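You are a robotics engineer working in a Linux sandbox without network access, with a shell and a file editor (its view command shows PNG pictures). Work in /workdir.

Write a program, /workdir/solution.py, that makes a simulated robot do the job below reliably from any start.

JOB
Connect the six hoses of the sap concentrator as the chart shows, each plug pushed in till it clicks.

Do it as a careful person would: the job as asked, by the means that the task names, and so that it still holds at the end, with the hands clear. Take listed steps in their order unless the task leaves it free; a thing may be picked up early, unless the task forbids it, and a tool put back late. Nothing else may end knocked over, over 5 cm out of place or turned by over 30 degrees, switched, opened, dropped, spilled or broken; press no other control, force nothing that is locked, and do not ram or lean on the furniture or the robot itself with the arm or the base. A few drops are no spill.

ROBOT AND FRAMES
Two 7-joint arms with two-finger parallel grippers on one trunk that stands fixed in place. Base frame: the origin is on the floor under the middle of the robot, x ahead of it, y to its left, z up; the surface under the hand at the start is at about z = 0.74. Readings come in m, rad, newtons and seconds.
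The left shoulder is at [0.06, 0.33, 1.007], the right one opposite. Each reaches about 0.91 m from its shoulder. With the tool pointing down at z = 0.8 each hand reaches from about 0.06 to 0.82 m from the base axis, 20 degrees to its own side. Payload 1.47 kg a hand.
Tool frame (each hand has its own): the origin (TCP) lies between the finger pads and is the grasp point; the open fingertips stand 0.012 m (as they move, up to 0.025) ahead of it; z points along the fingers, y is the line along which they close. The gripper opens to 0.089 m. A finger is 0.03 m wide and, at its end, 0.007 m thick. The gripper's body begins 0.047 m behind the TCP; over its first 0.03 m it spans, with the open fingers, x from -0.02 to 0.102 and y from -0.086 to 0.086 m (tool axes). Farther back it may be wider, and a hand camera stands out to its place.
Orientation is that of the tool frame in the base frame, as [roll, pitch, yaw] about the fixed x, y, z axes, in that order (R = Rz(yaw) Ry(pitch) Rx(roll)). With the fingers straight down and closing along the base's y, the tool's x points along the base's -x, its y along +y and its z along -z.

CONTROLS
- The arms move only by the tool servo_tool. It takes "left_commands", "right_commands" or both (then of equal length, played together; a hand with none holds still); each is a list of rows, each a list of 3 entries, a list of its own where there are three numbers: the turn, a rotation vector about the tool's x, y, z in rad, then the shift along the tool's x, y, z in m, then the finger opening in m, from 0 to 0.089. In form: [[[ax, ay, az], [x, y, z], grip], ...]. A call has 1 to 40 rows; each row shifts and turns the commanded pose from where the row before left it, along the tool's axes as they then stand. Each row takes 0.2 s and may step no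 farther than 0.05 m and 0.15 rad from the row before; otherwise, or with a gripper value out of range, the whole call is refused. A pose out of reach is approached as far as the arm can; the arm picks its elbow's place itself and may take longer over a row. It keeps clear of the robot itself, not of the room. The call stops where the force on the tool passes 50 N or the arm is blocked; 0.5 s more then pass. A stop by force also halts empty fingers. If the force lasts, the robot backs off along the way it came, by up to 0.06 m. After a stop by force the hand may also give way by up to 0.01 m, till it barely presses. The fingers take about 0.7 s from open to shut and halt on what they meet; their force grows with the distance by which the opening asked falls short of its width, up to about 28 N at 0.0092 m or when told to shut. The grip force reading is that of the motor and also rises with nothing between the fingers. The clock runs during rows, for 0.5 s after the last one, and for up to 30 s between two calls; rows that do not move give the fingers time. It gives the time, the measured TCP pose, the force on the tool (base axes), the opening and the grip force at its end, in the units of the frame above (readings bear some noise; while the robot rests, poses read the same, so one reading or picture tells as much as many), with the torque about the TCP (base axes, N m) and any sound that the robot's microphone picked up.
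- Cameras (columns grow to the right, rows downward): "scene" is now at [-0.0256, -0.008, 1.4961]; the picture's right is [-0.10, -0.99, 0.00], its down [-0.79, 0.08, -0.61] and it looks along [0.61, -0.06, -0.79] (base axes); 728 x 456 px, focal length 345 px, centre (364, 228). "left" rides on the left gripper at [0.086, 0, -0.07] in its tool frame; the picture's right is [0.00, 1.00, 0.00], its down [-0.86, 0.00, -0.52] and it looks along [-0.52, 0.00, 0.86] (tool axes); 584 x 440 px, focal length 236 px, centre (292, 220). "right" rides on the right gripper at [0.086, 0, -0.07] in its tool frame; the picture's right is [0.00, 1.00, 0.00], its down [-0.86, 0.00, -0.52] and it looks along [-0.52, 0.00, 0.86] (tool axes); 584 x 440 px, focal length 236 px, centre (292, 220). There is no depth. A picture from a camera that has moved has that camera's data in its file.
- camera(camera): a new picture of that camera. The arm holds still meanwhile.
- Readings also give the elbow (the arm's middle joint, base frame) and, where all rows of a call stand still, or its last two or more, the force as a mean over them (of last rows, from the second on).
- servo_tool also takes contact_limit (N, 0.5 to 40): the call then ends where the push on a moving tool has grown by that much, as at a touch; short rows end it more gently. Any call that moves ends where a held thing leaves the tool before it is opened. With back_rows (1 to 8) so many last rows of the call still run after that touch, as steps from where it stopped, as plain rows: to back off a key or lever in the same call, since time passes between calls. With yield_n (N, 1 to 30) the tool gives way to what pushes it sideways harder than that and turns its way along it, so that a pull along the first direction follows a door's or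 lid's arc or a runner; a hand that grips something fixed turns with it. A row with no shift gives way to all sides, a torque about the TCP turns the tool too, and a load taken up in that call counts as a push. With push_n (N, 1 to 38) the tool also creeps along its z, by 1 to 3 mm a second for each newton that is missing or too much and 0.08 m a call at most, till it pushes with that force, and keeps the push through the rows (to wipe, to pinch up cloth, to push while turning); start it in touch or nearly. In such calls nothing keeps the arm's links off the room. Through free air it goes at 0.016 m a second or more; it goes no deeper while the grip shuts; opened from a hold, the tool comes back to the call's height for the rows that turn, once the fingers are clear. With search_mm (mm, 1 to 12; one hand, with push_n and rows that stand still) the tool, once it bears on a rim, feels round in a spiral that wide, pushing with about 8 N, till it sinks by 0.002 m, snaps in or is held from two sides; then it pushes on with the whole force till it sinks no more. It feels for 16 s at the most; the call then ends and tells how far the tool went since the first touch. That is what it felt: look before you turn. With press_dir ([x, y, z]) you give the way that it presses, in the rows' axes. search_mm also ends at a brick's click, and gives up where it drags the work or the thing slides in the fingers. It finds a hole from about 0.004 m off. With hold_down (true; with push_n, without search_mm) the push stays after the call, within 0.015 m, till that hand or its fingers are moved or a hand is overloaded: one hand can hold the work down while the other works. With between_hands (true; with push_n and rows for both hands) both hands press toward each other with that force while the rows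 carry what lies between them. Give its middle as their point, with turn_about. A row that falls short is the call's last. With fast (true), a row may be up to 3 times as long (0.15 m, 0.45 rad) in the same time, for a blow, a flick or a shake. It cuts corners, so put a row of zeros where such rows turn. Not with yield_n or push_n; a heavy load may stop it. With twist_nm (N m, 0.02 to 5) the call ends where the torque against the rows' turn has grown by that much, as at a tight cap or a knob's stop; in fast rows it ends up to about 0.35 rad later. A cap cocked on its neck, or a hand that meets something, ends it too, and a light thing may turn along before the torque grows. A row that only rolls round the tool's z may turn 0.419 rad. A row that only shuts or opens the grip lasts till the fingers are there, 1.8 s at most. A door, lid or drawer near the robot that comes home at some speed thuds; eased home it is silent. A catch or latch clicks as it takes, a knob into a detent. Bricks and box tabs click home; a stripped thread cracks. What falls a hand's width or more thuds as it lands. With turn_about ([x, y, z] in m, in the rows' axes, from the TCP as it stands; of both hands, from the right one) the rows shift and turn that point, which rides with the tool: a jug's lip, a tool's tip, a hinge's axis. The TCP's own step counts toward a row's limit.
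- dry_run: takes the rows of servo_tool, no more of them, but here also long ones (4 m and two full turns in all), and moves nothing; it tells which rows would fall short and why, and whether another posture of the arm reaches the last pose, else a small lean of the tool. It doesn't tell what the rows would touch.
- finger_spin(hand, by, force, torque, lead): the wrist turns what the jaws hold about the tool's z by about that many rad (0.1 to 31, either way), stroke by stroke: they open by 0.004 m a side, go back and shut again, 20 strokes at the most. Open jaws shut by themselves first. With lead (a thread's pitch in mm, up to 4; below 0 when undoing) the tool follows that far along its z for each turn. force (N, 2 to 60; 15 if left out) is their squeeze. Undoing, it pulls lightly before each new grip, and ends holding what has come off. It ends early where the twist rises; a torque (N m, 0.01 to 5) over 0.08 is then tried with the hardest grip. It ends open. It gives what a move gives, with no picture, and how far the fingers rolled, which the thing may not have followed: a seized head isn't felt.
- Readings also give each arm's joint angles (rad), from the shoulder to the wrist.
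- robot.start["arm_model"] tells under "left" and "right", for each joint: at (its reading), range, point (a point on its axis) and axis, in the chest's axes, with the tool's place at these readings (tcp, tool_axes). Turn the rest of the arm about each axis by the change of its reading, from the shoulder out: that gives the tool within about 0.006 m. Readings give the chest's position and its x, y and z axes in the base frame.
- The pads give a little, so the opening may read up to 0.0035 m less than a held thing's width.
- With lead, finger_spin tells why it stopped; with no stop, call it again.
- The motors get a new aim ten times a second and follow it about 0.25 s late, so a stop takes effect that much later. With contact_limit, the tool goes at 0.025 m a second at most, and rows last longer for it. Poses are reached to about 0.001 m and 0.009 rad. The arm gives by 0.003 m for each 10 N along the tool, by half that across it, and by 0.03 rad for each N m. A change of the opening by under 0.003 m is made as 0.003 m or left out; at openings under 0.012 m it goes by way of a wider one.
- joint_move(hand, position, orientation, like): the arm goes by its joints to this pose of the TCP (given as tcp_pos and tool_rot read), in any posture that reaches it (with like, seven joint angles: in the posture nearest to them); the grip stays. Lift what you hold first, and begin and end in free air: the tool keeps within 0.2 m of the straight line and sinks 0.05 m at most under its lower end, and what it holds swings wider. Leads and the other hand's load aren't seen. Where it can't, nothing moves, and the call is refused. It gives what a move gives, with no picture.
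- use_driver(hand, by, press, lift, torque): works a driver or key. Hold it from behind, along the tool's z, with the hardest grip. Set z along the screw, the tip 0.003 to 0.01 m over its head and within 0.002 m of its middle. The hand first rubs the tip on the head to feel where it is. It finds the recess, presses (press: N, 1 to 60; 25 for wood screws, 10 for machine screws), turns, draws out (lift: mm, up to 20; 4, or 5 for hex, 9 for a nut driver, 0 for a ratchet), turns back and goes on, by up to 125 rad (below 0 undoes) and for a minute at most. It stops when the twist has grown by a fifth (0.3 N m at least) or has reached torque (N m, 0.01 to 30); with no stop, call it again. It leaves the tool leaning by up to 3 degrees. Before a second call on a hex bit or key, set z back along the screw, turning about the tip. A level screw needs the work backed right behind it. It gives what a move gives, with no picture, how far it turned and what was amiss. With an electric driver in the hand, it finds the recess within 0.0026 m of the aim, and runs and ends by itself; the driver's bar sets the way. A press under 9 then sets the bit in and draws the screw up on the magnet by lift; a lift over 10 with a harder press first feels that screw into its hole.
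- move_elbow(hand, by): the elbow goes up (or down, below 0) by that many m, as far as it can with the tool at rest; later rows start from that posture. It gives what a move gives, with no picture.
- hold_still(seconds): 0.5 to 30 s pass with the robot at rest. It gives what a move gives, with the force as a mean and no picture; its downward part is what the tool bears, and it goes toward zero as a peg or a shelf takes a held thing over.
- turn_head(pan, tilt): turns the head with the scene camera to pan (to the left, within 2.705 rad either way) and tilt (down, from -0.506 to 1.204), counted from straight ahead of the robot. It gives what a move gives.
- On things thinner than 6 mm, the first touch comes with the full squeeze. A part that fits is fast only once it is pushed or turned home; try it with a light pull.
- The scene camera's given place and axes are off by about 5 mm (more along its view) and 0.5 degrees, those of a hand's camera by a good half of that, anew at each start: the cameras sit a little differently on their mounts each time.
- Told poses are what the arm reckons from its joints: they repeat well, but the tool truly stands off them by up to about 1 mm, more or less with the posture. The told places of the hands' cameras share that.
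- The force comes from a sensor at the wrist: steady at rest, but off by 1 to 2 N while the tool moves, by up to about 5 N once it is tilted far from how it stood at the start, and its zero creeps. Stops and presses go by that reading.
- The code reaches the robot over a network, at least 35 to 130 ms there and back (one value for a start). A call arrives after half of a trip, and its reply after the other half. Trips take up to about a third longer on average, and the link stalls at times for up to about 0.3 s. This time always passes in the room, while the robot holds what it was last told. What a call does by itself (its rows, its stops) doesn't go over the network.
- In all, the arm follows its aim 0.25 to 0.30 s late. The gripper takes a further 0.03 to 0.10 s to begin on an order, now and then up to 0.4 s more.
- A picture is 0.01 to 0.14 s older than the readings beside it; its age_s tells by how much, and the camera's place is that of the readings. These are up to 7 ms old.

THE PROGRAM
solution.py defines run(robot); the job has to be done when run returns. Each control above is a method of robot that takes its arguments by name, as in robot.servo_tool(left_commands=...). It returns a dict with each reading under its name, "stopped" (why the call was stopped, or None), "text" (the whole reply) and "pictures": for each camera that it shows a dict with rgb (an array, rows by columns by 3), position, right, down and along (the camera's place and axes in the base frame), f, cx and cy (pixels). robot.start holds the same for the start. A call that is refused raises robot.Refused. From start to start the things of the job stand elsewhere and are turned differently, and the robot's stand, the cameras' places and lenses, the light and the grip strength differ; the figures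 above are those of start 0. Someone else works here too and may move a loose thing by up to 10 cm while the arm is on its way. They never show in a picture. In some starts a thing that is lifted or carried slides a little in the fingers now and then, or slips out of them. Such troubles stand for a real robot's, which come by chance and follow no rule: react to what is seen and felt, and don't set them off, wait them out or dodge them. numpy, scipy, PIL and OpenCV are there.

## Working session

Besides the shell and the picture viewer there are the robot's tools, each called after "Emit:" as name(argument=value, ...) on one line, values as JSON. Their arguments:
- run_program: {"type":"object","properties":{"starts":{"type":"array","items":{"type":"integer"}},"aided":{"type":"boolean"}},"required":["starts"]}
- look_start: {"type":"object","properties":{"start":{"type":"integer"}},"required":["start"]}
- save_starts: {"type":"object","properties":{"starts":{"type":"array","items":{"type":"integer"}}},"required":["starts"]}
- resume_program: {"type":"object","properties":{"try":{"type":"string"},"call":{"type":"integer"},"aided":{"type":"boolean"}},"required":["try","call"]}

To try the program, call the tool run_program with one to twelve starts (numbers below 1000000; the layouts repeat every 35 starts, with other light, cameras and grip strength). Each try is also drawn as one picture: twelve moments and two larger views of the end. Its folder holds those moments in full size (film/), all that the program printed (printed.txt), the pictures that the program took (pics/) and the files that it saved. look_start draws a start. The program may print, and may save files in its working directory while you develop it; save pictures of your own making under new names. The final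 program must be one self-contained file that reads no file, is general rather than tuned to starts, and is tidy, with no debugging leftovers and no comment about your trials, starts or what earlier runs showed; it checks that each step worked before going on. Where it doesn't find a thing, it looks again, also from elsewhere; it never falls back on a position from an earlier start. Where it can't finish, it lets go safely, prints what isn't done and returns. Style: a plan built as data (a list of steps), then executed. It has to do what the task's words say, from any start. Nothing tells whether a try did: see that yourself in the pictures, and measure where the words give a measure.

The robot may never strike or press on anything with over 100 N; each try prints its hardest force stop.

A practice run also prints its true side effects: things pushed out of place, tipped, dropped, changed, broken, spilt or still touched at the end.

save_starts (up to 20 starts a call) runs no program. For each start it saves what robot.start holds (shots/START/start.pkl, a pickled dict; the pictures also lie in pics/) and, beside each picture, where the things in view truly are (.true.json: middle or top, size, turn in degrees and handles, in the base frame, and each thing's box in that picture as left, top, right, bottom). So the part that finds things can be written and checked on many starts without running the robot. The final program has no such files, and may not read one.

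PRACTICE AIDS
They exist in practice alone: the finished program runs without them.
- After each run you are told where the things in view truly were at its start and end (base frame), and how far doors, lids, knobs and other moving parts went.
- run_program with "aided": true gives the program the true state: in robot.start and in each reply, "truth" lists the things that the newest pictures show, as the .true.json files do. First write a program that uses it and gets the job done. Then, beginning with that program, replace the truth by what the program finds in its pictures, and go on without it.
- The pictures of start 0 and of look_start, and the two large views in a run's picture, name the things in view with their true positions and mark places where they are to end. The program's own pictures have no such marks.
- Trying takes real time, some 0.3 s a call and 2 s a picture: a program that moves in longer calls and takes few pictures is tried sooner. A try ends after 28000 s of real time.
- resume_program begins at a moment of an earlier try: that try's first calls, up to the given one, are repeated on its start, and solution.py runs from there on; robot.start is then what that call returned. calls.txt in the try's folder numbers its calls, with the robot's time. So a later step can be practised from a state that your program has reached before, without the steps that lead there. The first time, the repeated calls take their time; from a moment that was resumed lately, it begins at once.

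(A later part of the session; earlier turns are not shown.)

```bash
cd /workdir && cat src/f_job.py
```

```text
# ---------------------------------------------------------------- doing the work

HIGH_Z = 1.05
SURVEY_S = {"left": 0.10, "right": 0.66}
WIDE_OPENING = 0.06
ROCKING = 2.5 * DEG * np.diff(np.sin(np.arange(13) * np.pi / 6))

Hold = namedtuple("Hold", "grip offset")    # `offset`: the front of the plug's body in the tool's axes


class Job:
    """The robot's skills at this table, and what it knows of it."""

    def __init__(self, robot):
        self.robot = robot
        self.arms = Arms(robot)
        self.machine = self.edges = self.chooser = self.held = None
        self.fixes = {hand: np.zeros(6) for hand in SHOULDERS}
        self.seated = set()
        self.setbacks = []

    # looking

    def look(self, camera):
        picture = self.robot.camera(camera=camera)["pictures"][camera]
        return View(picture, camera, self.fixes.get(camera, np.zeros(6)))

    def viewpoint(self, hand, s, d, h, turn=0.0, tilt=0.0):
        options = windings(hand, Pose(self.machine.point(s, d, h), self.machine.heading + turn, tilt))
        return min(options, key=lambda pose: abs(pose.heading - self.arms.pose(hand).heading) + 8 * effort(hand, pose))

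    def overlook(self, hand, d=0.165, h=0.35):
        pose = Pose(self.machine.point(SURVEY_S[hand], d, h), self.machine.heading)
        return relaxed(hand, leaning(hand, pose._replace(heading=wound(hand, pose.point, pose.heading))))

    def locate(self, _=None):
        """Finds the machine with the head, then measures it and the hand cameras against its sockets."""
        for hand in SHOULDERS:
            self.park(hand)
        for pan, tilt in ((0.0, 0.95), (0.2, 0.8), (-0.2, 0.8), (0.0, 1.1)):
            self.robot.turn_head(pan=pan, tilt=tilt)
            self.machine = find_machine(self.look("scene"))
            if self.machine:
                break
        else:
            raise Trouble("the sockets are not to be seen")
        views = []
        for hand in SHOULDERS:
            self.arms.swing(hand, self.overlook(hand, 0.2, 0.32))
            views.append(self.look(hand))
        for turn, tilt, d, h in ((0, 20, 0.15, 0.15), (55, 8, 0.12, 0.14), (-55, 8, 0.12, 0.14)):
            sides = {"left": 1, "right": -1}
            self.arms.travel({hand: [self.viewpoint(hand, SURVEY_S[hand] + 0.04 * side, d, h, side * turn * DEG, tilt * DEG)]
                              for hand, side in sides.items()})
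            views += [self.look(hand) for hand in SHOULDERS]
        measured = calibrate(self.machine, views)
        if measured is None:
            self.machine = None
            raise Trouble("the sockets could not be measured")
        self.machine, self.fixes = measured
        self.edges = table_edges(self.machine, views[:2])

    def survey(self):
        """Maps the table afresh, unless nothing was touched since the last time."""
        if self.chooser is None:
            for hand in sorted(SHOULDERS, key=lambda hand: self.is_parked(hand)):
                self.go_high(hand, self.overlook(hand))
            views = [self.look(hand) for hand in SHOULDERS]
            left, right, front = self.edges
            table = TableMap(self.machine, self.edges, views, (left, right, -0.12, front), 0.001)
            self.seated -= {socket for colour, sockets in CHART.items() for socket in sockets if not
                            any(shows_plug(view, self.machine, socket, colour) for view in views)}
            self.chooser = Chooser(self.machine, self.edges, table, self.seated, self.setbacks)
        return self.chooser

    def map_around(self, view, point):
        s, d, _ = self.machine.local(point)
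        return TableMap(self.machine, self.edges, [view], (s - 0.07, s + 0.07, d - 0.07, d + 0.07), 0.0006)

    # moving about

    def park_point(self, hand):
        return np.array([0.28, 0.6 * np.sign(SHOULDERS[hand][1]), HIGH_Z])

    def is_parked(self, hand):
        return np.linalg.norm(self.arms.pose(hand).point - self.park_point(hand)) < 0.03

    def park(self, hand):
        if not self.is_parked(hand):
            now, point = self.arms.pose(hand), self.park_point(hand)
            heading = wrist_angle(hand, now.point, now.heading) + bearing(point - SHOULDERS[hand])
            self.go_high(hand, relaxed(hand, Pose(point, heading)))

    def above(self, hand, pose):
        """A pose high over this one, drawn in toward the shoulder as far as the arm needs."""
        offset = (pose.point - SHOULDERS[hand]) * [1, 1, 0]
        point = SHOULDERS[hand] + offset * np.clip(np.linalg.norm(offset), 0.25, 0.52) / np.linalg.norm(offset)
        return relaxed(hand, Pose(point, pose.heading).at_height(HIGH_Z))

    def rise(self, hand):
        now = self.arms.pose(hand)
        if now.point[2] < HIGH_Z - 0.03:
            waypoints = [now, now.at_height(max(now.point[2], TABLE_Z + 0.14)), self.above(hand, now)]
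            stopped = self.arms.travel({hand: passable(self.machine, hand, waypoints) if self.machine else waypoints[1:]})
            if self.arms.pose(hand).point[2] < HIGH_Z - 0.03:
                raise Trouble(stopped)

    def go_high(self, hand, pose):
        self.rise(hand)
        if np.abs(self.arms.pose(hand).flat() - pose.flat()).max() > 0.02:
            self.arms.swing(hand, pose)

    def approach(self, hand, pose, opening):
        self.chooser = None
        self.park("left" if hand == "right" else "right")
        self.go_high(hand, self.above(hand, pose))
        self.arms.grip[hand] = opening
        self.arms.move(hand, *passable(self.machine, hand, [self.arms.pose(hand), pose], opening))

    def touch_table(self, hand, pose, lift):
        """Goes down till the fingertips touch where `pose` says they should, then lifts them a little."""
        self.arms.move_exactly(hand, pose.moved(0.016 * UP), step=0.015)
        touched = self.arms.travel({hand: [pose.moved(-0.004 * UP)]}, step=0.002, smooth=1, contact_limit=3)
        if not touched or self.arms.pose(hand).point[2] > pose.point[2] + 0.0028:
            raise Trouble("the fingers did not meet the table where they should")
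        self.arms.move(hand, self.arms.pose(hand).moved(lift * UP), smooth=1)

    # taking hold

    def sight_plug(self, grip):
        """The grip, corrected by two close looks at its plug."""
        hand, plug = grip.hand, grip.plug
        sides = [grip.pose.moved(0.08 * UP + side * 0.07 * along(plug.heading + np.pi / 2)) for side in (-1, 1)]
        aside = max(sides, key=lambda pose: min(0.02, room(self.machine, pose, PLUG_OPENING)) - 0.02 * effort(hand, pose))
        views = []
        for stand in (aside, None):
            if stand:
                self.approach(hand, stand, PLUG_OPENING)
            else:
                self.arms.move(hand, grip.pose.moved(0.05 * UP))
            views.append(self.look(hand))
            table = self.map_around(views[-1], plug.front)
            near = [seen for seen in table.plugs[grip.colour] if np.linalg.norm(seen.front - plug.front) < 0.02
                    and abs(wrap(seen.heading - plug.heading)) < 0.5]
            if not near:
                raise Trouble("the plug is not where it was")
            if stand:
                plug = near[0]
        plug = fit_plug(plug, views) or plug
        propped = table.clearance(grip.colour, plug.front, plug.heading, 2 * PIN_LENGTH, 0.002) < 0.002
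        if abs(plug.pitch) < 3 * DEG or (plug.pitch > 0 and not propped):
            plug = plug._replace(pitch=0.0)
        height = self.machine.origin[2] + BODY_RADIUS + BODY_LENGTH * max(0.0, np.sin(plug.pitch))
        plug = plug._replace(front=np.array([*plug.front[:2], height]),
                             heading=grip.pose.heading + wrap(plug.heading - grip.pose.heading))
        return grip._replace(pose=plug_grasp(self.machine, plug), plug=plug)

    def sight_hose(self, grip):
        """The grip, corrected by a close look at the hose."""
        self.approach(grip.hand, grip.pose.moved(0.06 * UP), HOSE_OPENING)
        table = self.map_around(self.look(grip.hand), grip.pose.point)
        stretch = table.stretch_near(grip.colour, grip.pose.point, grip.pose.heading)
        if stretch is None:
            raise Trouble("the hose is not where it was")
        return grip._replace(pose=Pose(*stretch))

    def can_make(self, grip, move):
        beyond = [pressing(self.machine, move.route[-1])] if move.socket else []
        return self.arms.can_follow(grip.hand, grip.pose, *move.route, *beyond)

    def take(self, moves):
        """Takes hold as the first move asks; returns the first move with that grip that the arm can follow."""
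        planned = moves[0].grip
        hand = planned.hand
        grip = self.sight_hose(planned) if planned.plug is None else self.sight_plug(planned)
        if room(self.machine, grip.pose, grip_opening(grip), self.seated) < 0.002:
            raise Trouble("the hand has no room")
        move = next((move for move in moves if move.grip is planned and self.can_make(grip, move)), None)
        if move is None:
            raise Trouble("the arm could not follow the way")
        self.touch_table(hand, grip.pose, 0.0006)
        self.arms.set_grip(hand, 0.0)
        if not self.grips(grip):
            raise Trouble("the fingers closed on nothing or on something else")
        pose = self.arms.pose(hand)
        offset = None if grip.plug is None else (grip.plug.front - pose.point) @ pose.axes * [1, 0, 1]
        self.held = Hold(grip._replace(pose=pose), offset)
        return move

    def grips(self, grip):
        width = 2 * (HOSE_RADIUS if grip.plug is None else BODY_RADIUS)
        return width - 0.004 < self.arms.width(grip.hand) < width + 0.002

    def carry(self, route):
        """Follows the route, feeling for a snag for as long as the hose does not hang free."""
        grip = self.held.grip
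        high = [self.machine.local(pose.point)[2] > HANG_HEIGHT - 0.05 for pose in route]
        free = high.index(True) + 1 if any(high) else len(route)
        stopped = self.arms.travel({grip.hand: route[:free]}, step=0.03, turn=0.12, smooth=2, contact_limit=8)
        if route[free:] and not stopped:
            stopped = self.arms.travel({grip.hand: route[free:]}, step=0.03, turn=0.12, smooth=5)
        if not self.grips(grip):
            raise Trouble("it slipped in the fingers")
        if stopped:
            raise Trouble(stopped)

    def let_go(self, hand):
        self.held = None
        self.arms.set_grip(hand, min(OPEN, max(PLUG_OPENING, self.arms.width(hand) + 0.008)))

    def set_down(self):
        """Lowers what is held onto the table, and opens so wide that no plug can wedge between the fingers."""
        hand, height = self.held.grip.hand, self.held.grip.pose.point[2]
        self.arms.travel({hand: [self.arms.pose(hand).at_height(height)]}, step=0.005, contact_limit=3)
        self.let_go(hand)
        self.arms.travel({hand: [self.arms.pose(hand).moved(0.018 * UP)]}, step=0.009, smooth=1)
        if room(self.machine, self.arms.pose(hand), WIDE_OPENING, self.seated) > 0.003:
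            self.arms.set_grip(hand, WIDE_OPENING)

    # plugging in

    def press(self, hand, force, rows, **options):
        """Pushes toward the machine through these rows; tells whether it clicked."""
        way = self.machine.inward @ self.arms.pose(hand).axes
        self.arms.servo({hand: rows}, push_n=force, press_dir=way.tolist(), **options)
        return "snap" in str(self.arms.reading.get("heard"))

    def ease_off(self, hand):
        for count in (10, 5, 5):
            self.press(hand, 1, self.arms.still(hand, count), yield_n=1)
            if np.linalg.norm(self.arms.force(hand)) < 4:
                break

    def way_left(self, hand, home):
        return (home.point - self.arms.pose(hand).point) @ self.machine.inward

    def rock_in(self, hand, home, forces):
        """Pushes ever harder, rocking so that the pin cannot jam, till it clicks or the fingers slide."""
        clicked = False
        for force in forces:
            upright = Rotation.from_matrix(self.arms.pose(hand).axes.T @ home.axes).as_rotvec()
            rows = [[(upright / 15 + [0.0, turn, 0.0]).tolist(), [0.0] * 3, self.arms.grip[hand]] for turn in ROCKING]
            clicked = self.press(hand, force, rows, yield_n=3)
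            if clicked or self.arms.reading["stopped"] or self.way_left(hand, home) < -0.001:
                break
        self.ease_off(hand)
        return clicked

    def push_from_behind(self, hand, socket):
        """Presses on the shoulder of a plug that sits loose in its socket, where the fingers cannot slide."""
        heading = self.arms.pose(hand).heading
        home = Pose(self.machine.point(SOCKETS[socket], BODY_LENGTH + 0.017, SOCKET_HEIGHT + 0.016),
                    heading + wrap(self.machine.heading - heading), GRIP_TILT / 2)
        self.let_go(hand)
        self.arms.move(hand, home.moved(-0.017 * self.machine.inward), step=0.005, contact_limit=6)
        self.arms.set_grip(hand, 2 * TAPER_RADIUS)
        return self.rock_in(hand, home, (12, 22, 30, 38, 38))

    def push_home(self, socket):
        grip, offset = self.held
        hand = grip.hand
        heading = self.arms.pose(hand).heading
        home = Pose(self.machine.socket(socket), heading + wrap(self.machine.heading - heading),
                    grip.pose.tilt - grip.plug.pitch, grip.pose.roll)
        home = home.moved(-home.axes @ offset)
        ready = home.moved(-(PIN_LENGTH + 0.006) * self.machine.inward)
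        self.arms.move_exactly(hand, ready, step=0.005, contact_limit=6)
        for options in ({"yield_n": 2}, {"search_mm": 6}):
            clicked = self.press(hand, 10, self.arms.still(hand, 6), **options)
            if clicked or self.way_left(hand, home) < PIN_LENGTH - 0.003:
                break
        else:
            self.ease_off(hand)
            self.arms.move(hand, ready, step=0.004)
            raise Trouble("the pin did not find its socket")
        if clicked:
            self.ease_off(hand)
        elif not (self.rock_in(hand, home, (16, 22, 26, 30)) or self.push_from_behind(hand, socket)):
            raise Trouble("the plug did not click")
        self.seated.add(socket)
        self.let_go(hand)

    # whole moves

    def plug_in(self, moves):
        move = self.take(moves)
        self.carry(move.route)
        self.push_home(move.socket)

    def shift(self, moves):
        move = self.take(moves)
        self.carry(move.route)
        self.set_down()

    def rake(self, moves):
        hand, start, route = moves[0].grip.hand, moves[0].grip.pose, moves[0].route
        backward = -start.axes[:, 2]
        self.approach(hand, start.moved(0.1 * backward + 0.02 * UP), 0.0)
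        self.arms.move(hand, start.moved(0.03 * backward + 0.004 * UP), step=0.02)
        self.arms.travel({hand: [start.moved(0.004 * UP), start.moved(-0.004 * UP)]}, step=0.002, smooth=1, contact_limit=4)
        lift = np.clip(self.arms.pose(hand).point[2] - start.point[2], -0.002, 0.002) + 0.0015
        self.arms.travel({hand: [pose.moved(lift * UP) for pose in (start, *route)]}, step=0.005, contact_limit=12)

    def attempt(self, action, moves):
        """Does one move; after a mishap it gets the hand free and notes what went wrong where."""
        grip = moves[0].grip
        self.setbacks.append((grip.colour, grip.hand, grip.pose.point))
        try:
            action(moves)
        except Trouble as trouble:
            print(f"{grip.colour} hose: {trouble}")
            self.recover(grip.hand)

    def recover(self, hand):
        self.chooser = None
        if self.held and self.arms.width(hand) > 0.0025:
            now = self.arms.pose(hand)
            d = self.machine.local(now.point)[1]
            self.arms.travel({hand: [now.moved(0.02 * UP + min(0.0, d - 0.14) * self.machine.inward)]}, step=0.01, contact_limit=8)
            self.set_down()
        else:
            self.let_go(hand)

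    # the steps of the plan

    def clearing(self, chooser, colour):
        """(cost, action, moves) for the ways to bring a plug of this hose to a better place."""
        ways = ((1.0, self.shift, chooser.shifts(colour)), (4.0, self.rake, chooser.rakes(colour)))
        return [(extra + moves[0].cost, action, moves) for extra, action, moves in ways if moves]

    def attempt_best(self, colour, options):
        if not options:
            raise Trouble(f"no way to take hold of the {colour} hose")
        self.attempt(*min(options, key=lambda option: option[0])[1:])

    def free(self, colour):
        """Brings a hose out from under the panels, far enough for the hand to take a plug."""
        for _ in range(4):
            if self.survey().lies_free(colour):
                return
            self.attempt_best(colour, self.clearing(self.survey(), colour))

    def connect(self, colour):
        for _ in range(7):
            chooser = self.survey()
            if colour not in self.undone():
                return
            moves = chooser.second_plugs(colour) if chooser.anchor(colour) else chooser.first_plugs(colour)
            options = [(moves[0].cost, self.plug_in, moves)] if moves else []
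            if not moves or moves[0].cost > HARD:
                options += self.clearing(chooser, colour)
            self.attempt_best(colour, options)
        raise Trouble(f"the {colour} hose is put off")

    def undone(self):
        return [colour for colour, sockets in CHART.items() if not self.seated.issuperset(sockets)]


Step = namedtuple("Step", "action colour")


def make_plan(job, put_off):
    """The steps that are still to do, from a fresh look at the table."""
    if job.machine is None:
        return [Step(job.locate, None)]
    chooser = job.survey()
    order = sorted(chooser.order(job.undone()), key=put_off.count)
    trapped = [colour for colour in order if not chooser.anchor(colour) and not chooser.lies_free(colour)]
    return [Step(job.free, colour) for colour in trapped] + [Step(job.connect, colour) for colour in order]


def run(robot):
    job = Job(robot)
    put_off = []
    for _ in range(30):
        step = Step(None, None)
        try:
            plan = make_plan(job, put_off)
            if not plan:
                break
            for step in plan:
                step.action(step.colour)
        except Trouble as trouble:
            print(trouble)
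            put_off.append(step.colour)
            if len(put_off) > 8:
                break
    for hand in SHOULDERS:
        job.park(hand)
    print("Not connected: " + ", ".join(job.undone()) if job.undone() else "All six hoses are connected.")
```

```bash
cd /workdir && for s in 0 8 10 29 14; do echo "=== $s"; grep -E "MOVE|PRINT|BEHIND|Traceback|Error|LIMIT|SURVEY" runs/024_start$s/log.txt | cut -c1-110 | grep -v SURVEY | awk '{$1=$1};1' | cut -c1-90; done
```

```text
=== 0
[ 24 50.7] MOVE shift green left cost 0.52 None over 0.023 [-0.041 0.07 0.027] w 100 -> [-
[ 47 86.5] MOVE rake red right cost 0.00 None over 0.040 [0.746 0.043 0.026] w 110 -> [0.7
[ 58 115.2] MOVE plug_in yellow right cost 1.61 valve out over 0.023 [0.337 0.149 0.027] w
[ 87 185.6] MOVE plug_in yellow right cost 0.06 sweet tank in over 0.023 [0.504 0.169 0.02
[116 234.9] MOVE plug_in orange right cost 2.37 valve in over 0.023 [0.413 0.097 0.027] w 
[138 288.8] BEHIND
[150 316.1] MOVE plug_in orange right cost 0.42 membrane sweet over 0.023 [0.47 0.157 0.02
[176 363.9] MOVE plug_in green left cost 0.97 sap tank out over 0.023 [-0.04 0.11 0.027] w
[206 429.0] MOVE plug_in green right cost 0.44 pump in over 0.023 [0.261 0.199 0.027] w 22
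[224 468.2] BEHIND
[240 506.2] MOVE plug_in black right cost 0.83 membrane feed over 0.023 [0.314 0.259 0.027
[270 578.1] MOVE plug_in black left cost 0.00 filter out over 0.023 [0.141 0.26 0.027] w 1
[276 587.4] PRINT black hose: the plug is not where it was
[282 597.0] MOVE plug_in black left cost 1.50 filter out over 0.023 [0.141 0.26 0.027] w 1
[288 606.4] PRINT black hose: the plug is not where it was
[294 615.2] MOVE plug_in black left cost 3.00 filter out over 0.023 [0.141 0.26 0.027] w 1
[322 666.6] MOVE plug_in blue right cost 1.55 water tank in over 0.023 [0.42 0.217 0.027] 
[341 714.7] BEHIND
[351 739.0] PRINT blue hose: the plug did not click
[357 746.8] MOVE plug_in blue right cost 1.62 membrane water over 0.023 [0.85 0.275 0.027]
[372 781.5] PRINT blue hose: stopped in row 12 (right hand): the force on the tool changed
[383 811.1] MOVE plug_in blue right cost 1.58 membrane water over 0.023 [0.877 0.229 0.027
[398 845.7] PRINT blue hose: stopped in row 11 (right hand): the force on the tool changed
[409 876.0] MOVE plug_in blue right cost 1.54 membrane water over 0.023 [0.87 0.203 0.027]
[423 911.3] PRINT blue hose: stopped in row 11 (right hand): the force on the tool changed
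[434 943.0] MOVE plug_in blue right cost 3.02 membrane water over 0.023 [0.871 0.192 0.027
[447 977.1] PRINT blue hose: stopped in row 11 (right hand): the force on the tool changed
[458 1008.4] MOVE plug_in blue right cost 3.03 membrane water over 0.023 [0.877 0.188 0.02
[473 1044.5] PRINT blue hose: stopped in row 11 (right hand): the force on the tool change
[484 1075.8] MOVE shift blue right cost 1.37 None over 0.050 [0.851 0.198 0.025] w 320 -> 
[500 1107.0] PRINT the blue hose is put off
[505 1118.3] MOVE plug_in red right cost 0.98 pump out over 0.023 [0.788 0.144 0.027] w 29
[536 1196.9] MOVE plug_in red left cost 0.00 filter in over 0.023 [0.033 0.213 0.027] w 13
[563 1247.2] MOVE plug_in blue right cost 1.53 membrane water over 0.023 [0.862 0.225 0.02
[576 1281.4] PRINT blue hose: stopped in row 11 (right hand): the force on the tool change
[587 1312.2] MOVE plug_in blue right cost 1.54 membrane water over 0.023 [0.901 0.216 0.02
[600 1346.5] PRINT blue hose: stopped in row 11 (right hand): the force on the tool change
[611 1378.0] MOVE shift blue right cost 1.57 None over 0.070 [0.827 0.204 0.025] w 309 -> 
[631 1419.9] MOVE plug_in blue right cost 1.62 water tank in over 0.023 [0.88 0.16 0.027] 
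[646 1449.4] PRINT blue hose: stopped in row 11 (right hand): the force on the tool change
[657 1475.8] MOVE plug_in blue right cost 1.60 water tank in over 0.023 [0.858 0.172 0.027
[670 1505.2] PRINT blue hose: stopped in row 11 (right hand): the force on the tool change
[681 1531.3] MOVE plug_in blue right cost 3.08 water tank in over 0.023 [0.854 0.173 0.027
[696 1561.5] PRINT blue hose: stopped in row 10 (right hand): the force on the tool change
[707 1586.4] MOVE plug_in blue right cost 4.56 water tank in over 0.023 [0.847 0.175 0.027
[722 1616.0] PRINT blue hose: stopped in row 11 (right hand): the force on the tool change
[728 1634.4] PRINT the blue hose is put off
[733 1640.6] MOVE plug_in blue right cost 4.55 water tank in over 0.023 [0.854 0.188 0.027
[739 1651.1] PRINT blue hose: the plug is not where it was
[745 1659.6] MOVE plug_in blue right cost 7.55 water tank in over 0.023 [0.854 0.188 0.027
[751 1669.7] PRINT blue hose: the plug is not where it was
[757 1678.2] LIMIT
=== 8
[ 24 50.6] MOVE plug_in green left cost 0.37 sap tank out over 0.023 [0.005 0.18 0.027] w 
[ 56 116.4] MOVE plug_in green right cost 0.04 pump in over 0.023 [0.217 0.266 0.027] w 17
[ 82 173.7] MOVE plug_in red right cost 1.09 pump out over 0.023 [0.53 0.141 0.027] w 96 -
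[104 232.9] BEHIND
[110 245.9] PRINT red hose: the plug did not click
[116 259.2] MOVE plug_in red left cost 1.15 filter in over 0.023 [0.056 0.235 0.027] w 122
[131 288.6] PRINT red hose: stopped in row 10 (left hand): the force on the tool changed b
[142 313.3] MOVE plug_in red left cost 1.12 filter in over 0.023 [0.054 0.203 0.027] w 97 
[157 342.4] PRINT red hose: stopped in row 10 (left hand): the force on the tool changed b
[168 367.4] MOVE plug_in red right cost 1.91 pump out over 0.023 [0.053 0.193 0.027] w 10 
[183 396.7] PRINT red hose: stopped in row 10 (right hand): the force on the tool changed 
[194 422.9] MOVE plug_in red left cost 1.11 filter in over 0.023 [0.046 0.178 0.027] w 76 
[207 448.3] PRINT red hose: stopped in row 10 (left hand): the force on the tool changed b
[218 472.0] MOVE plug_in red right cost 1.82 pump out over 0.023 [0.043 0.173 0.027] w 362
[233 507.1] PRINT red hose: stopped in row 11 (right hand): the force on the tool changed 
[244 537.5] MOVE plug_in red left cost 1.82 filter in over 0.023 [0.033 0.167 0.027] w 70 
[258 565.0] PRINT red hose: stopped in row 9 (left hand): the force on the tool changed by
[264 581.8] PRINT the red hose is put off
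[269 587.4] MOVE plug_in yellow right cost 1.52 sweet tank in over 0.023 [0.874 0.169 0.02
[300 666.6] MOVE shift yellow right cost 2.64 None over 0.070 [0.357 0.226 0.025] w 65 -> 
[319 701.4] MOVE plug_in yellow right cost 1.03 valve out over 0.023 [0.285 0.189 0.027] w
[349 782.0] MOVE plug_in blue right cost 1.11 membrane water over 0.023 [0.691 0.211 0.027
[368 834.9] BEHIND
[382 867.4] MOVE plug_in blue right cost 0.15 water tank in over 0.023 [0.18 0.233 0.027] 
[407 936.9] MOVE plug_in orange right cost 1.16 membrane sweet over 0.023 [0.328 0.138 0.0
[436 1010.2] MOVE plug_in orange right cost 0.60 valve in over 0.023 [0.227 0.214 0.027] w
[459 1069.5] BEHIND
[474 1104.7] MOVE plug_in black left cost 0.83 filter out over 0.023 [-0.121 0.163 0.027] 
[480 1114.7] PRINT black hose: the plug is not where it was
[486 1123.6] MOVE plug_in black left cost 2.33 filter out over 0.023 [-0.121 0.163 0.027] 
[515 1186.2] MOVE plug_in black right cost 0.00 membrane feed over 0.023 [0.385 0.241 0.02
[544 1246.6] MOVE plug_in red left cost 3.04 filter in over 0.023 [0.028 0.175 0.027] w 69
[559 1274.6] PRINT red hose: stopped in row 9 (left hand): the force on the tool changed b
[570 1297.3] MOVE shift red left cost 0.97 None over 0.060 [0.064 0.181 0.025] w 89 -> [0.
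[589 1329.8] MOVE plug_in red left cost 0.83 filter in over 0.023 [-0.004 0.172 0.027] w 9
[604 1355.3] PRINT red hose: stopped in row 7 (left hand): the force on the tool changed b
[615 1377.0] MOVE plug_in red left cost 2.34 filter in over 0.023 [-0.004 0.17 0.027] w 90
[630 1399.7] PRINT red hose: stopped in row 6 (left hand): the force on the tool changed b
[640 1418.4] MOVE plug_in red right cost 3.25 pump out over 0.023 [-0.004 0.169 0.027] w 2
[655 1445.3] PRINT red hose: stopped in row 8 (right hand): the force on the tool changed 
[666 1467.8] MOVE shift red left cost 1.32 None over 0.090 [0.06 0.161 0.025] w 115 -> [0.
[676 1487.4] PRINT red hose: stopped in row 6 (left hand): the force on the tool changed b
[686 1502.7] MOVE plug_in red left cost 0.83 filter in over 0.023 [0.011 0.201 0.027] w 93
[700 1527.5] PRINT red hose: stopped in row 8 (left hand): the force on the tool changed b
[706 1543.0] PRINT the red hose is put off
[711 1549.8] MOVE plug_in red right cost 2.16 pump out over 0.023 [0.011 0.191 0.027] w 20
[724 1577.0] PRINT red hose: stopped in row 9 (right hand): the force on the tool changed 
[735 1601.5] MOVE shift red left cost 1.45 None over 0.100 [0.079 0.174 0.025] w 122 -> [0
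[746 1622.0] PRINT red hose: stopped in row 5 (left hand): the force on the tool changed b
[756 1638.5] MOVE shift red left cost 1.57 None over 0.110 [0.076 0.157 0.025] w 126 -> [0
[767 1657.8] PRINT red hose: stopped in row 4 (left hand): the force on the tool changed b
[777 1674.8] MOVE shift red left cost 1.81 None over 0.130 [0.093 0.147 0.025] w 125 -> [0
[787 1693.8] PRINT red hose: stopped in row 4 (left hand): the force on the tool changed b
[797 1710.4] LIMIT
=== 10
[ 24 52.8] MOVE shift orange right cost 1.34 None over 0.023 [0.43 0.083 0.027] w 232 -> [
[ 46 95.8] MOVE rake red right cost 0.46 None over 0.040 [0.582 0.026 0.025] w 84 -> [0.58
[ 57 127.6] MOVE plug_in green left cost 0.63 sap tank out over 0.023 [-0.128 0.078 0.027]
[ 87 193.8] MOVE plug_in green right cost 0.00 pump in over 0.023 [0.228 0.185 0.027] w 23
[117 254.6] MOVE plug_in yellow right cost 1.76 sweet tank in over 0.023 [0.388 0.179 0.02
[139 307.7] BEHIND
[152 332.6] MOVE plug_in yellow right cost 0.96 valve out over 0.023 [0.786 0.204 0.027] w
[178 392.9] MOVE plug_in black left cost 0.84 filter out over 0.023 [-0.095 0.171 0.027] w
[208 457.4] MOVE plug_in black right cost 0.00 membrane feed over 0.023 [0.372 0.264 0.027
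[228 499.9] BEHIND
[238 524.8] PRINT black hose: the plug did not click
[244 538.4] MOVE shift black right cost 2.21 None over 0.150 [0.269 0.13 0.025] w 202 -> [
[256 562.0] PRINT black hose: stopped in row 4 (right hand): the force on the tool changed
[266 580.3] MOVE shift black right cost 1.93 None over 0.140 [0.283 0.137 0.025] w 210 -> 
[274 595.8] PRINT black hose: the fingers did not meet the table where they should
[280 607.2] MOVE shift black right cost 2.29 None over 0.050 [0.357 0.094 0.025] w 290 -> 
[287 624.0] PRINT black hose: the fingers did not meet the table where they should
[293 636.3] MOVE shift black right cost 2.38 None over 0.130 [0.298 0.14 0.025] w 238 -> [
[301 652.1] PRINT black hose: the fingers did not meet the table where they should
[307 664.2] MOVE shift black left cost 2.65 None over 0.180 [0.253 0.121 0.025] w 264 -> [
[311 674.5] PRINT black hose: the hose is not where it was
[312 676.8] PRINT the black hose is put off
[317 686.3] MOVE plug_in red right cost 1.08 pump out over 0.023 [0.535 0.148 0.027] w 94 
[347 759.3] MOVE plug_in red left cost 0.00 filter in over 0.023 [0.085 0.23 0.027] w 102 
[376 811.7] MOVE plug_in orange right cost 1.11 membrane sweet over 0.023 [0.431 0.105 0.0
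[397 864.2] BEHIND
[407 888.9] PRINT orange hose: the plug did not click
[413 902.0] MOVE plug_in orange right cost 1.37 membrane sweet over 0.023 [0.238 0.255 0.0
[426 931.2] PRINT orange hose: stopped in row 10 (right hand): the force on the tool chang
[437 956.6] MOVE plug_in orange right cost 1.37 membrane sweet over 0.023 [0.226 0.206 0.0
[452 988.2] PRINT orange hose: stopped in row 10 (right hand): the force on the tool chang
[463 1014.9] MOVE plug_in orange right cost 1.39 membrane sweet over 0.023 [0.218 0.191 0.
[478 1044.8] PRINT orange hose: stopped in row 10 (right hand): the force on the tool chan
[489 1070.2] MOVE plug_in orange right cost 2.90 membrane sweet over 0.023 [0.21 0.181 0.0
[503 1099.3] PRINT orange hose: stopped in row 10 (right hand): the force on the tool chan
[514 1124.7] MOVE plug_in orange right cost 3.25 membrane sweet over 0.023 [0.203 0.176 0.
[527 1157.4] PRINT orange hose: stopped in row 9 (right hand): the force on the tool chang
[538 1186.8] MOVE shift orange left cost 1.55 None over 0.060 [0.232 0.182 0.025] w 122 ->
[550 1209.4] PRINT orange hose: stopped in row 5 (left hand): the force on the tool change
[555 1219.4] PRINT the orange hose is put off
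[560 1227.7] MOVE plug_in blue right cost 1.42 membrane water over 0.023 [0.831 0.237 0.02
[591 1308.4] MOVE plug_in blue right cost 0.13 water tank in over 0.023 [0.655 0.201 0.027
[618 1369.9] MOVE shift black right cost 3.17 None over 0.110 [0.363 0.076 0.025] w 294 ->
[622 1382.2] PRINT black hose: the hose is not where it was
[628 1394.7] MOVE shift black left cost 3.56 None over 0.130 [0.353 0.09 0.025] w 360 -> [
[636 1412.2] PRINT black hose: the fingers did not meet the table where they should
[642 1425.0] MOVE shift black right cost 3.80 None over 0.140 [0.341 0.097 0.025] w 286 ->
[654 1448.3] PRINT black hose: stopped in row 4 (right hand): the force on the tool change
[664 1467.5] MOVE shift black left cost 5.77 None over 0.130 [0.355 0.088 0.025] w 356 -> 
[668 1479.6] PRINT black hose: the hand has no room
[674 1492.5] MOVE shift black left cost 4.21 None over 0.110 [0.365 0.076 0.025] w 362 -> 
[678 1504.5] PRINT black hose: the hand has no room
[684 1517.3] MOVE shift black right cost 5.51 None over 0.130 [0.354 0.09 0.025] w 284 -> 
[688 1529.4] PRINT black hose: the hand has no room
[694 1542.2] LIMIT
=== 29
[ 24 50.4] MOVE rake orange left cost 0.12 None over 0.055 [0.293 0.031 0.025] w 132 -> [0
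[ 35 76.8] MOVE plug_in green left cost 0.41 sap tank out over 0.023 [-0.141 0.105 0.027] 
[ 67 143.0] MOVE plug_in green right cost 0.20 pump in over 0.023 [0.206 0.279 0.027] w 18
[ 97 206.1] MOVE plug_in black right cost 0.86 membrane feed over 0.023 [0.389 0.126 0.027
[117 258.4] BEHIND
[131 290.5] MOVE plug_in black left cost 0.01 filter out over 0.023 [0.158 0.278 0.027] w 
[161 351.4] MOVE plug_in blue right cost 1.10 membrane water over 0.023 [0.798 0.215 0.027
[191 426.6] MOVE plug_in blue right cost 0.66 water tank in over 0.023 [0.194 0.273 0.027]
[213 481.4] BEHIND
[219 495.4] PRINT blue hose: the plug did not click
[225 508.5] MOVE shift blue right cost 2.47 None over 0.110 [0.61 0.065 0.025] w 319 -> [0
[229 520.4] PRINT blue hose: the hose is not where it was
[235 532.9] MOVE shift blue right cost 2.60 None over 0.130 [0.592 0.077 0.025] w 306 -> [
[239 545.4] PRINT blue hose: the hose is not where it was
[245 558.5] MOVE shift blue right cost 2.79 None over 0.150 [0.576 0.086 0.025] w 302 -> [
[249 570.2] PRINT blue hose: the hose is not where it was
[255 582.6] MOVE shift blue right cost 2.98 None over 0.170 [0.555 0.097 0.025] w 301 -> [
[259 595.3] PRINT blue hose: the hose is not where it was
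[265 608.4] MOVE rake blue right cost 0.24 None over 0.070 [0.613 0.042 0.026] w 98 -> [0.
[271 627.6] PRINT the blue hose is put off
[276 635.6] MOVE plug_in orange right cost 2.31 membrane sweet over 0.023 [0.283 0.104 0.0
[305 706.7] MOVE shift orange left cost 2.57 None over 0.050 [0.265 0.167 0.025] w 96 -> [
[324 739.3] MOVE plug_in orange right cost 1.16 valve in over 0.023 [0.199 0.17 0.027] w 5
[352 817.6] MOVE plug_in yellow right cost 1.94 valve out over 0.023 [0.7 0.202 0.027] w 2
[374 878.8] BEHIND
[388 908.0] MOVE plug_in yellow right cost 0.03 sweet tank in over 0.023 [0.538 0.166 0.02
[418 961.9] MOVE plug_in red right cost 0.86 pump out over 0.023 [0.666 0.253 0.027] w 280
[449 1035.1] MOVE plug_in red left cost 0.00 filter in over 0.023 [0.032 0.208 0.027] w 13
[470 1076.1] BEHIND
[480 1100.4] PRINT red hose: the plug did not click
[486 1107.6] MOVE shift red left cost 3.06 None over 0.220 [0.191 0.135 0.025] w 135 -> [0
[505 1139.3] PRINT no way to take hold of the red hose
[505 1139.3] PRINT no way to take hold of the red hose
[505 1139.3] MOVE shift blue right cost 3.34 None over 0.200 [0.536 0.112 0.025] w 281 -> 
[526 1180.4] MOVE shift blue right cost 3.75 None over 0.220 [0.517 0.115 0.025] w 264 -> 
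[538 1204.3] PRINT blue hose: stopped in row 6 (right hand): the force on the tool changed
[548 1225.3] MOVE shift blue right cost 3.88 None over 0.230 [0.5 0.116 0.025] w 258 -> [0
[560 1248.8] PRINT blue hose: stopped in row 6 (right hand): the force on the tool changed
[570 1270.2] MOVE rake blue right cost 1.48 None over 0.100 [0.589 0.057 0.026] w 96 -> [0
[581 1296.5] MOVE shift blue right cost 4.70 None over 0.190 [0.542 0.114 0.025] w 295 -> 
[600 1337.8] MOVE shift blue right cost 4.82 None over 0.210 [0.521 0.12 0.025] w 271 -> [
[621 1377.7] MOVE shift blue right cost 6.21 None over 0.190 [0.544 0.115 0.025] w 291 -> 
[637 1409.5] PRINT the blue hose is put off
[642 1419.4] PRINT no way to take hold of the red hose
[642 1419.4] MOVE shift blue right cost 6.45 None over 0.220 [0.516 0.119 0.025] w 263 -> 
[663 1459.8] MOVE shift blue right cost 7.72 None over 0.190 [0.545 0.116 0.025] w 289 -> 
[684 1502.0] MOVE shift blue right cost 7.95 None over 0.220 [0.515 0.118 0.025] w 262 -> 
[705 1543.3] LIMIT
=== 14
[ 24 50.5] MOVE shift yellow right cost 0.64 None over 0.023 [0.494 0.08 0.027] w 99 -> [0
[ 48 87.5] MOVE rake red right cost 0.29 None over 0.035 [0.472 0.033 0.026] w 82 -> [0.47
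[ 59 113.3] MOVE plug_in green left cost 0.56 sap tank out over 0.023 [-0.08 0.188 0.027] 
[ 91 178.4] MOVE shift green left cost 1.86 None over 0.100 [0.14 0.237 0.025] w 279 -> [0
[110 218.4] MOVE plug_in green right cost 0.27 pump in over 0.023 [0.235 0.212 0.027] w 22
[137 277.0] MOVE plug_in orange right cost 2.06 membrane sweet over 0.023 [0.349 0.13 0.02
[159 329.1] BEHIND
[171 355.8] MOVE plug_in orange right cost 1.10 valve in over 0.023 [0.229 0.203 0.027] w 
[200 431.1] MOVE plug_in black right cost 0.82 membrane feed over 0.023 [0.426 0.273 0.027
[230 503.5] MOVE plug_in black left cost 0.00 filter out over 0.023 [0.095 0.184 0.027] w 
[250 541.9] BEHIND
[264 567.4] MOVE rake yellow right cost 1.58 None over 0.135 [0.678 0.042 0.026] w 103 -> 
[275 594.1] MOVE rake yellow right cost 0.91 None over 0.035 [0.773 0.035 0.026] w 112 -> 
[286 622.6] PRINT no way to take hold of the yellow hose
[286 622.6] MOVE plug_in blue right cost 1.45 water tank in over 0.023 [0.538 0.207 0.027]
[317 686.1] MOVE plug_in blue right cost 0.84 membrane water over 0.023 [0.868 0.255 0.027
[347 759.0] PRINT no way to take hold of the red hose
[347 759.0] PRINT no way to take hold of the red hose
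[347 759.0] PRINT no way to take hold of the yellow hose
[347 759.0] PRINT no way to take hold of the red hose
[347 759.0] PRINT no way to take hold of the yellow hose
[347 759.0] PRINT no way to take hold of the red hose
[347 759.0] PRINT no way to take hold of the yellow hose
[347 759.0] PRINT no way to take hold of the red hose
[349 764.4] PRINT Not connected: red, yellow
```

```bash
cd /workdir && p(){ awk -v a=$2 -v b=$3 '{n=substr($0,2,3)+0} n>=a&&n<=b' runs/024_start$1/log.txt | cut -c1-190 | sed 's/  */ /g'; echo; }; p 0 336 352; p 8 99 111; p 10 223 239; p 10 392 408; p 29 208 220;  p 29 465 481
```

```text
[336 704.6] servo r 35 [645.9 58.4 103.9] F [ 0.4 -0.3 -0.2] w 13.9
[337 704.6] INHAND gate [-19.9 0. 21.8] err [ 0.6 -0.6 -0.6] 90
[338 707.1] servo r 9 {'contact_limit': 6} [644.8 45.3 74.7] F [ 0.4 -0.5 -0.3] w 13.9
[339 709.0] servo r 6 {'push_n': 10} [644.9 34. 75. ] F [0.2 5.5 2.1] w 13.9
[340 712.0] servo r 12 {'push_n': 16} [644.6 27.2 75.2] F [-0.3 17.1 3.4] w 13.9
[341 714.7] servo r 10 {'push_n': 1} [644.8 27.7 74.9] F [ 0.5 2.5 -2.5] w 13.9
[341 714.7] BEHIND
[342 715.9] servo r 2 [645.1 27.6 73.4] F [-0.1 0. 0.3] w 22.1
[343 718.4] servo r 9 {'contact_limit': 6} [644.7 58.2 71.9] F [ 0.6 -0.2 0.1] w 22.1
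[344 719.6] servo r 2 [644.8 58.2 72. ] F [ 0.7 -0.2 -0. ] w 7.6
[345 722.6] servo r 12 {'push_n': 12} [644.5 51.2 70.6] F [-0.1 11.6 1.7] w 7.9
[346 725.7] servo r 12 {'push_n': 22} [644.5 50.7 70.7] F [ 0.8 21.7 0.8] w 7.9
[347 728.8] servo r 12 {'push_n': 30} [643.9 50. 71.4] F [-0.3 28.7 0.2] w 7.9
[348 731.8] servo r 12 {'push_n': 38} [643.7 49.6 71.6] F [ 0.1 37.8 3.7] w 7.9
[349 734.8] servo r 12 {'push_n': 38} [643.6 49.6 71.6] F [ 1.2 35.4 2. ] w 7.9
[350 737.5] servo r 10 {'push_n': 1} [643.7 48.8 80.2] F [ 1.2 8.8 -4.3] w 9.6
[351 739.0] servo r 5 {'push_n': 1} [644.5 45.7 88.3] F [ 0.3 2.7 -2.3] w 7.9 STOP stopped in row 5 (right hand): the held thing left the tool; the commanded pose is now the measured 
[351 739.0] PRINT blue hose: the plug did not click
[352 740.2] servo r 2 [643.9 46.8 86.6] F [ 0.5 -0.1 -0. ] w 22.1

[ 99 218.0] INHAND gate [-20.2 0. 23.4] err [-1.2 -0.5 -1.3] 87
[100 220.5] servo r 9 {'contact_limit': 6} [284.8 45.8 76.8] F [0.4 0.1 0.7] w 14.1
[101 222.4] servo r 6 {'push_n': 10} [284.1 40.4 74.3] F [1.4 7.4 1.6] w 14.1
[102 227.2] servo r 6 {'push_n': 10, 'search_mm': 6} [285.4 29.7 77.5] F [0.8 7.6 0.8] w 14.1 STOP stopped in row 6 (right hand): it sank and bears again, or is held from two sides; th
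[102 227.2] ['the right tool went since the first touch: [0.0103, -0.0033, 0.003]', 'stopped in row 6 (right hand): it sank and bears again, or is held from two sides; the commanded p
[103 230.2] servo r 12 {'push_n': 16} [284.9 27.5 77. ] F [ 1.4 15.1 2.9] w 14.1
[104 232.9] servo r 10 {'push_n': 1} [285. 27.7 76.5] F [-0.9 2.6 -1.6] w 14.1
[104 232.9] BEHIND
[105 234.1] servo r 2 [285. 27.7 76.5] F [0.3 0.5 0.4] w 22.1
[106 236.5] servo r 9 {'contact_limit': 6} [285.6 57.9 70.8] F [0.4 0.2 0.6] w 22.1
[107 237.8] servo r 2 [285.5 58. 70.8] F [0. 0.4 0.4] w 8.0
[108 240.8] servo r 12 {'push_n': 12} [283.8 48.2 68.9] F [ 1.3 12.6 2.6] w 9.1
[109 243.2] servo r 12 {'push_n': 22} [285.5 33. 74.4] F [-2.1 1.9 -0.3] w 14.1 STOP stopped in row 10 (right hand): the held thing left the tool; the commanded pose is now the measu
[110 245.9] servo r 10 {'push_n': 1} [285.3 33.1 74.5] F [-0.9 1.4 0.5] w 14.1
[110 245.9] PRINT red hose: the plug did not click
[111 247.1] servo r 2 [285.3 33.1 74.5] F [0.3 0.5 0.5] w 22.1

[223 489.8] servo r 21 {'contact_limit': 8} [355.9 57.6 104.8] F [-0.8 0.6 -0.1] w 13.9
[224 489.8] INHAND gate [-19.1 -0. 22.6] err [-0.8 0.9 0.5] 91
[225 492.4] servo r 9 {'contact_limit': 6} [355.2 44.5 75.5] F [-0.7 0.5 0.1] w 13.9
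[226 494.2] servo r 6 {'push_n': 10} [355. 34.7 75.7] F [0.1 4.8 1.7] w 13.9
[227 497.3] servo r 12 {'push_n': 16} [355.5 27.9 76.3] F [-0.6 13.9 1. ] w 13.9
[228 499.9] servo r 10 {'push_n': 1} [355.5 28.5 75.5] F [-1.5 2.7 -2.1] w 13.9
[228 499.9] BEHIND
[229 501.2] servo r 2 [355.5 28.5 75.5] F [-0.7 0.7 0.1] w 21.9
[230 503.5] servo r 8 {'contact_limit': 6} [354.8 58.3 71.6] F [-0.7 0.5 0.1] w 21.9
[231 505.1] servo r 2 [354.8 58.4 71.6] F [-0.7 0.2 0.1] w 8.0
[232 508.2] servo r 12 {'push_n': 12} [354.8 50.8 71. ] F [-0.6 10.8 1.4] w 7.7
[233 511.3] servo r 12 {'push_n': 22} [355.2 50.4 71. ] F [-0.2 21.2 1.1] w 8.0
[234 514.3] servo r 12 {'push_n': 30} [355.8 49.8 71.7] F [-0.3 27.8 0.1] w 8.0
[235 517.4] servo r 12 {'push_n': 38} [356.2 49.1 72.5] F [-0.7 35.6 -0.5] w 8.0
[236 520.5] servo r 12 {'push_n': 38} [356.1 49.2 72.3] F [-0.6 37.6 -1.3] w 8.0
[237 523.1] servo r 10 {'push_n': 1} [356.5 49.8 76.6] F [-2.2 6.9 -3.4] w 8.8
[238 524.8] servo r 5 {'push_n': 1} [356.5 50.1 76.7] F [-0.7 1.3 -0.3] w 8.8
[238 524.8] PRINT black hose: the plug did not click
[239 526.0] servo r 2 [356.5 49.8 76.9] F [-0.7 1. -0.1] w 21.6

[392 853.1] INHAND gate [-20. -0. 22.4] err [-1.2 1.3 -0.6] 90
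[393 855.7] servo r 9 {'contact_limit': 6} [454.7 45. 76.5] F [-1. 1. 0.] w 13.9
[394 856.6] servo r 1 [454.6 45.9 75.2] F [-0.9 1.4 0. ] w 13.9
[395 858.4] servo r 6 {'push_n': 10} [454.7 35. 75.2] F [-0.5 4.5 1.5] w 13.9
[396 861.5] servo r 12 {'push_n': 16} [455.1 28.3 74.8] F [-0.8 15.1 1.9] w 13.9
[397 864.2] servo r 10 {'push_n': 1} [455. 28.8 73.9] F [-0.6 2.7 -2. ] w 13.9
[397 864.2] BEHIND
[398 865.5] servo r 2 [454.9 27.8 73.9] F [-0.6 1.3 0.4] w 21.9
[399 867.9] servo r 9 {'contact_limit': 6} [455.1 58.5 71.3] F [-0.5 0.9 -0.2] w 21.9
[400 869.2] servo r 2 [455.1 58.5 71.3] F [-0.9 1. -0. ] w 8.0
[401 872.3] servo r 12 {'push_n': 12} [455.1 50.6 70.4] F [-0.4 11.4 2.1] w 8.0
[402 875.3] servo r 12 {'push_n': 22} [455.4 50.4 70.4] F [-0.9 20.7 0.1] w 8.0
[403 878.4] servo r 12 {'push_n': 30} [455.4 50.2 70.5] F [-1.2 28.4 0.3] w 8.0
[404 881.5] servo r 12 {'push_n': 38} [456.4 48.8 71.7] F [-1.1 36.2 -0.1] w 8.0
[405 884.5] servo r 12 {'push_n': 38} [456.4 48.9 71.6] F [-1.8 37.1 0.1] w 8.0
[406 887.2] servo r 10 {'push_n': 1} [456.3 50.9 78.7] F [-1. 7.5 -2.8] w 7.7
[407 888.9] servo r 5 {'push_n': 1} [456.4 51.2 78.4] F [-0.7 0.9 0. ] w 7.7
[407 888.9] PRINT orange hose: the plug did not click
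[408 890.1] servo r 2 [456.3 50.1 78.5] F [-0.7 0.9 0. ] w 21.6

[208 472.2] servo r 8 {'contact_limit': 6} [645.7 47.4 76.3] F [0.8 0.3 0.6] w 14.0
[209 473.0] servo r 1 [644.4 47.3 76.2] F [0.9 0.1 0.5] w 14.0
[210 473.9] servo r 1 [645.7 46.5 76. ] F [0.8 0.1 0.9] w 14.0
[211 475.7] servo r 6 {'push_n': 10} [644.9 36.1 77.7] F [0.4 4.8 1.7] w 14.0
[212 478.8] servo r 12 {'push_n': 16} [644.9 28. 77.2] F [ 0.7 14.1 2.1] w 14.0
[213 481.4] servo r 10 {'push_n': 1} [645.1 28.5 76.4] F [ 0.9 2.1 -1.2] w 14.0
[213 481.4] BEHIND
[214 482.6] servo r 2 [645. 28.3 75.3] F [1.2 0.2 1.1] w 21.8
[215 484.9] servo r 8 {'contact_limit': 6} [644.4 57.9 71.4] F [ 0.7 -0.4 0.8] w 21.8
[216 486.1] servo r 2 [644.5 58.9 71.4] F [ 0.5 -0.1 0.7] w 8.2
[217 489.8] servo r 12 {'push_n': 12} [645.2 42.6 71.9] F [1.4 5.8 3.8] w 13.7
[218 492.8] servo r 12 {'push_n': 22} [645.1 34. 70. ] F [ 1.4 20.4 3. ] w 13.7
[219 495.4] servo r 10 {'push_n': 1} [644.7 34.2 71.5] F [ 1.3 3. -0.6] w 13.7
[219 495.4] PRINT blue hose: the plug did not click
[220 496.7] servo r 2 [644.8 34.5 72.4] F [0.9 0.4 0.2] w 21.5

[465 1065.8] servo l 1 [104.4 47.1 76. ] F [ 0.9 -0.7 -0.3] w 14.8
[466 1066.6] servo l 1 [105.4 45.8 77. ] F [ 0.6 -0.8 -0.1] w 14.8
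[467 1068.5] servo l 6 {'push_n': 10} [105. 35.4 76.2] F [-0.1 6. 1.6] w 14.8
[468 1071.8] servo l 12 {'push_n': 16} [105.1 29.2 76.3] F [-0.8 16.1 2. ] w 14.8
[469 1074.5] servo l 10 {'push_n': 1} [104.5 29.6 75.8] F [ 1.2 2.9 -2.6] w 14.8
[470 1076.1] servo l 5 {'push_n': 1} [104.5 29.6 75.7] F [ 0.5 1.4 -1. ] w 14.8
[470 1076.1] BEHIND
[471 1077.4] servo l 2 [104.5 29.7 75.7] F [ 0.8 -0.6 -0.1] w 22.2
[472 1079.6] servo l 8 {'contact_limit': 6} [105.2 58.1 71.2] F [ 0.5 -1. 0. ] w 22.2
[473 1080.9] servo l 2 [105.2 58. 71.2] F [ 0.7 -1. 0.1] w 7.0
[474 1083.9] servo l 12 {'push_n': 12} [105. 50.3 70.4] F [ 0.9 10.8 0.6] w 7.0
[475 1087.0] servo l 12 {'push_n': 22} [105.2 50. 70.2] F [ 0. 21.3 0.5] w 7.4
[476 1090.0] servo l 12 {'push_n': 30} [104.8 49.7 70.5] F [-0.2 29.5 0.6] w 7.4
[477 1093.1] servo l 12 {'push_n': 38} [104.9 49.2 70.7] F [ 1.6 36.7 0.1] w 7.4
[478 1096.1] servo l 12 {'push_n': 38} [104.5 49.2 70.9] F [ 2.1 36.3 -0.5] w 7.4
[479 1098.8] servo l 10 {'push_n': 1} [104.4 50.2 76.5] F [ 1.6 8. -4. ] w 7.4
[480 1100.4] servo l 5 {'push_n': 1} [104.6 50.1 77.3] F [ 1.5 1.9 -1.1] w 7.0
[480 1100.4] PRINT red hose: the plug did not click
[481 1101.6] servo l 2 [104.6 50.1 77.3] F [ 0.9 -0.2 0. ] w 22.2
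```

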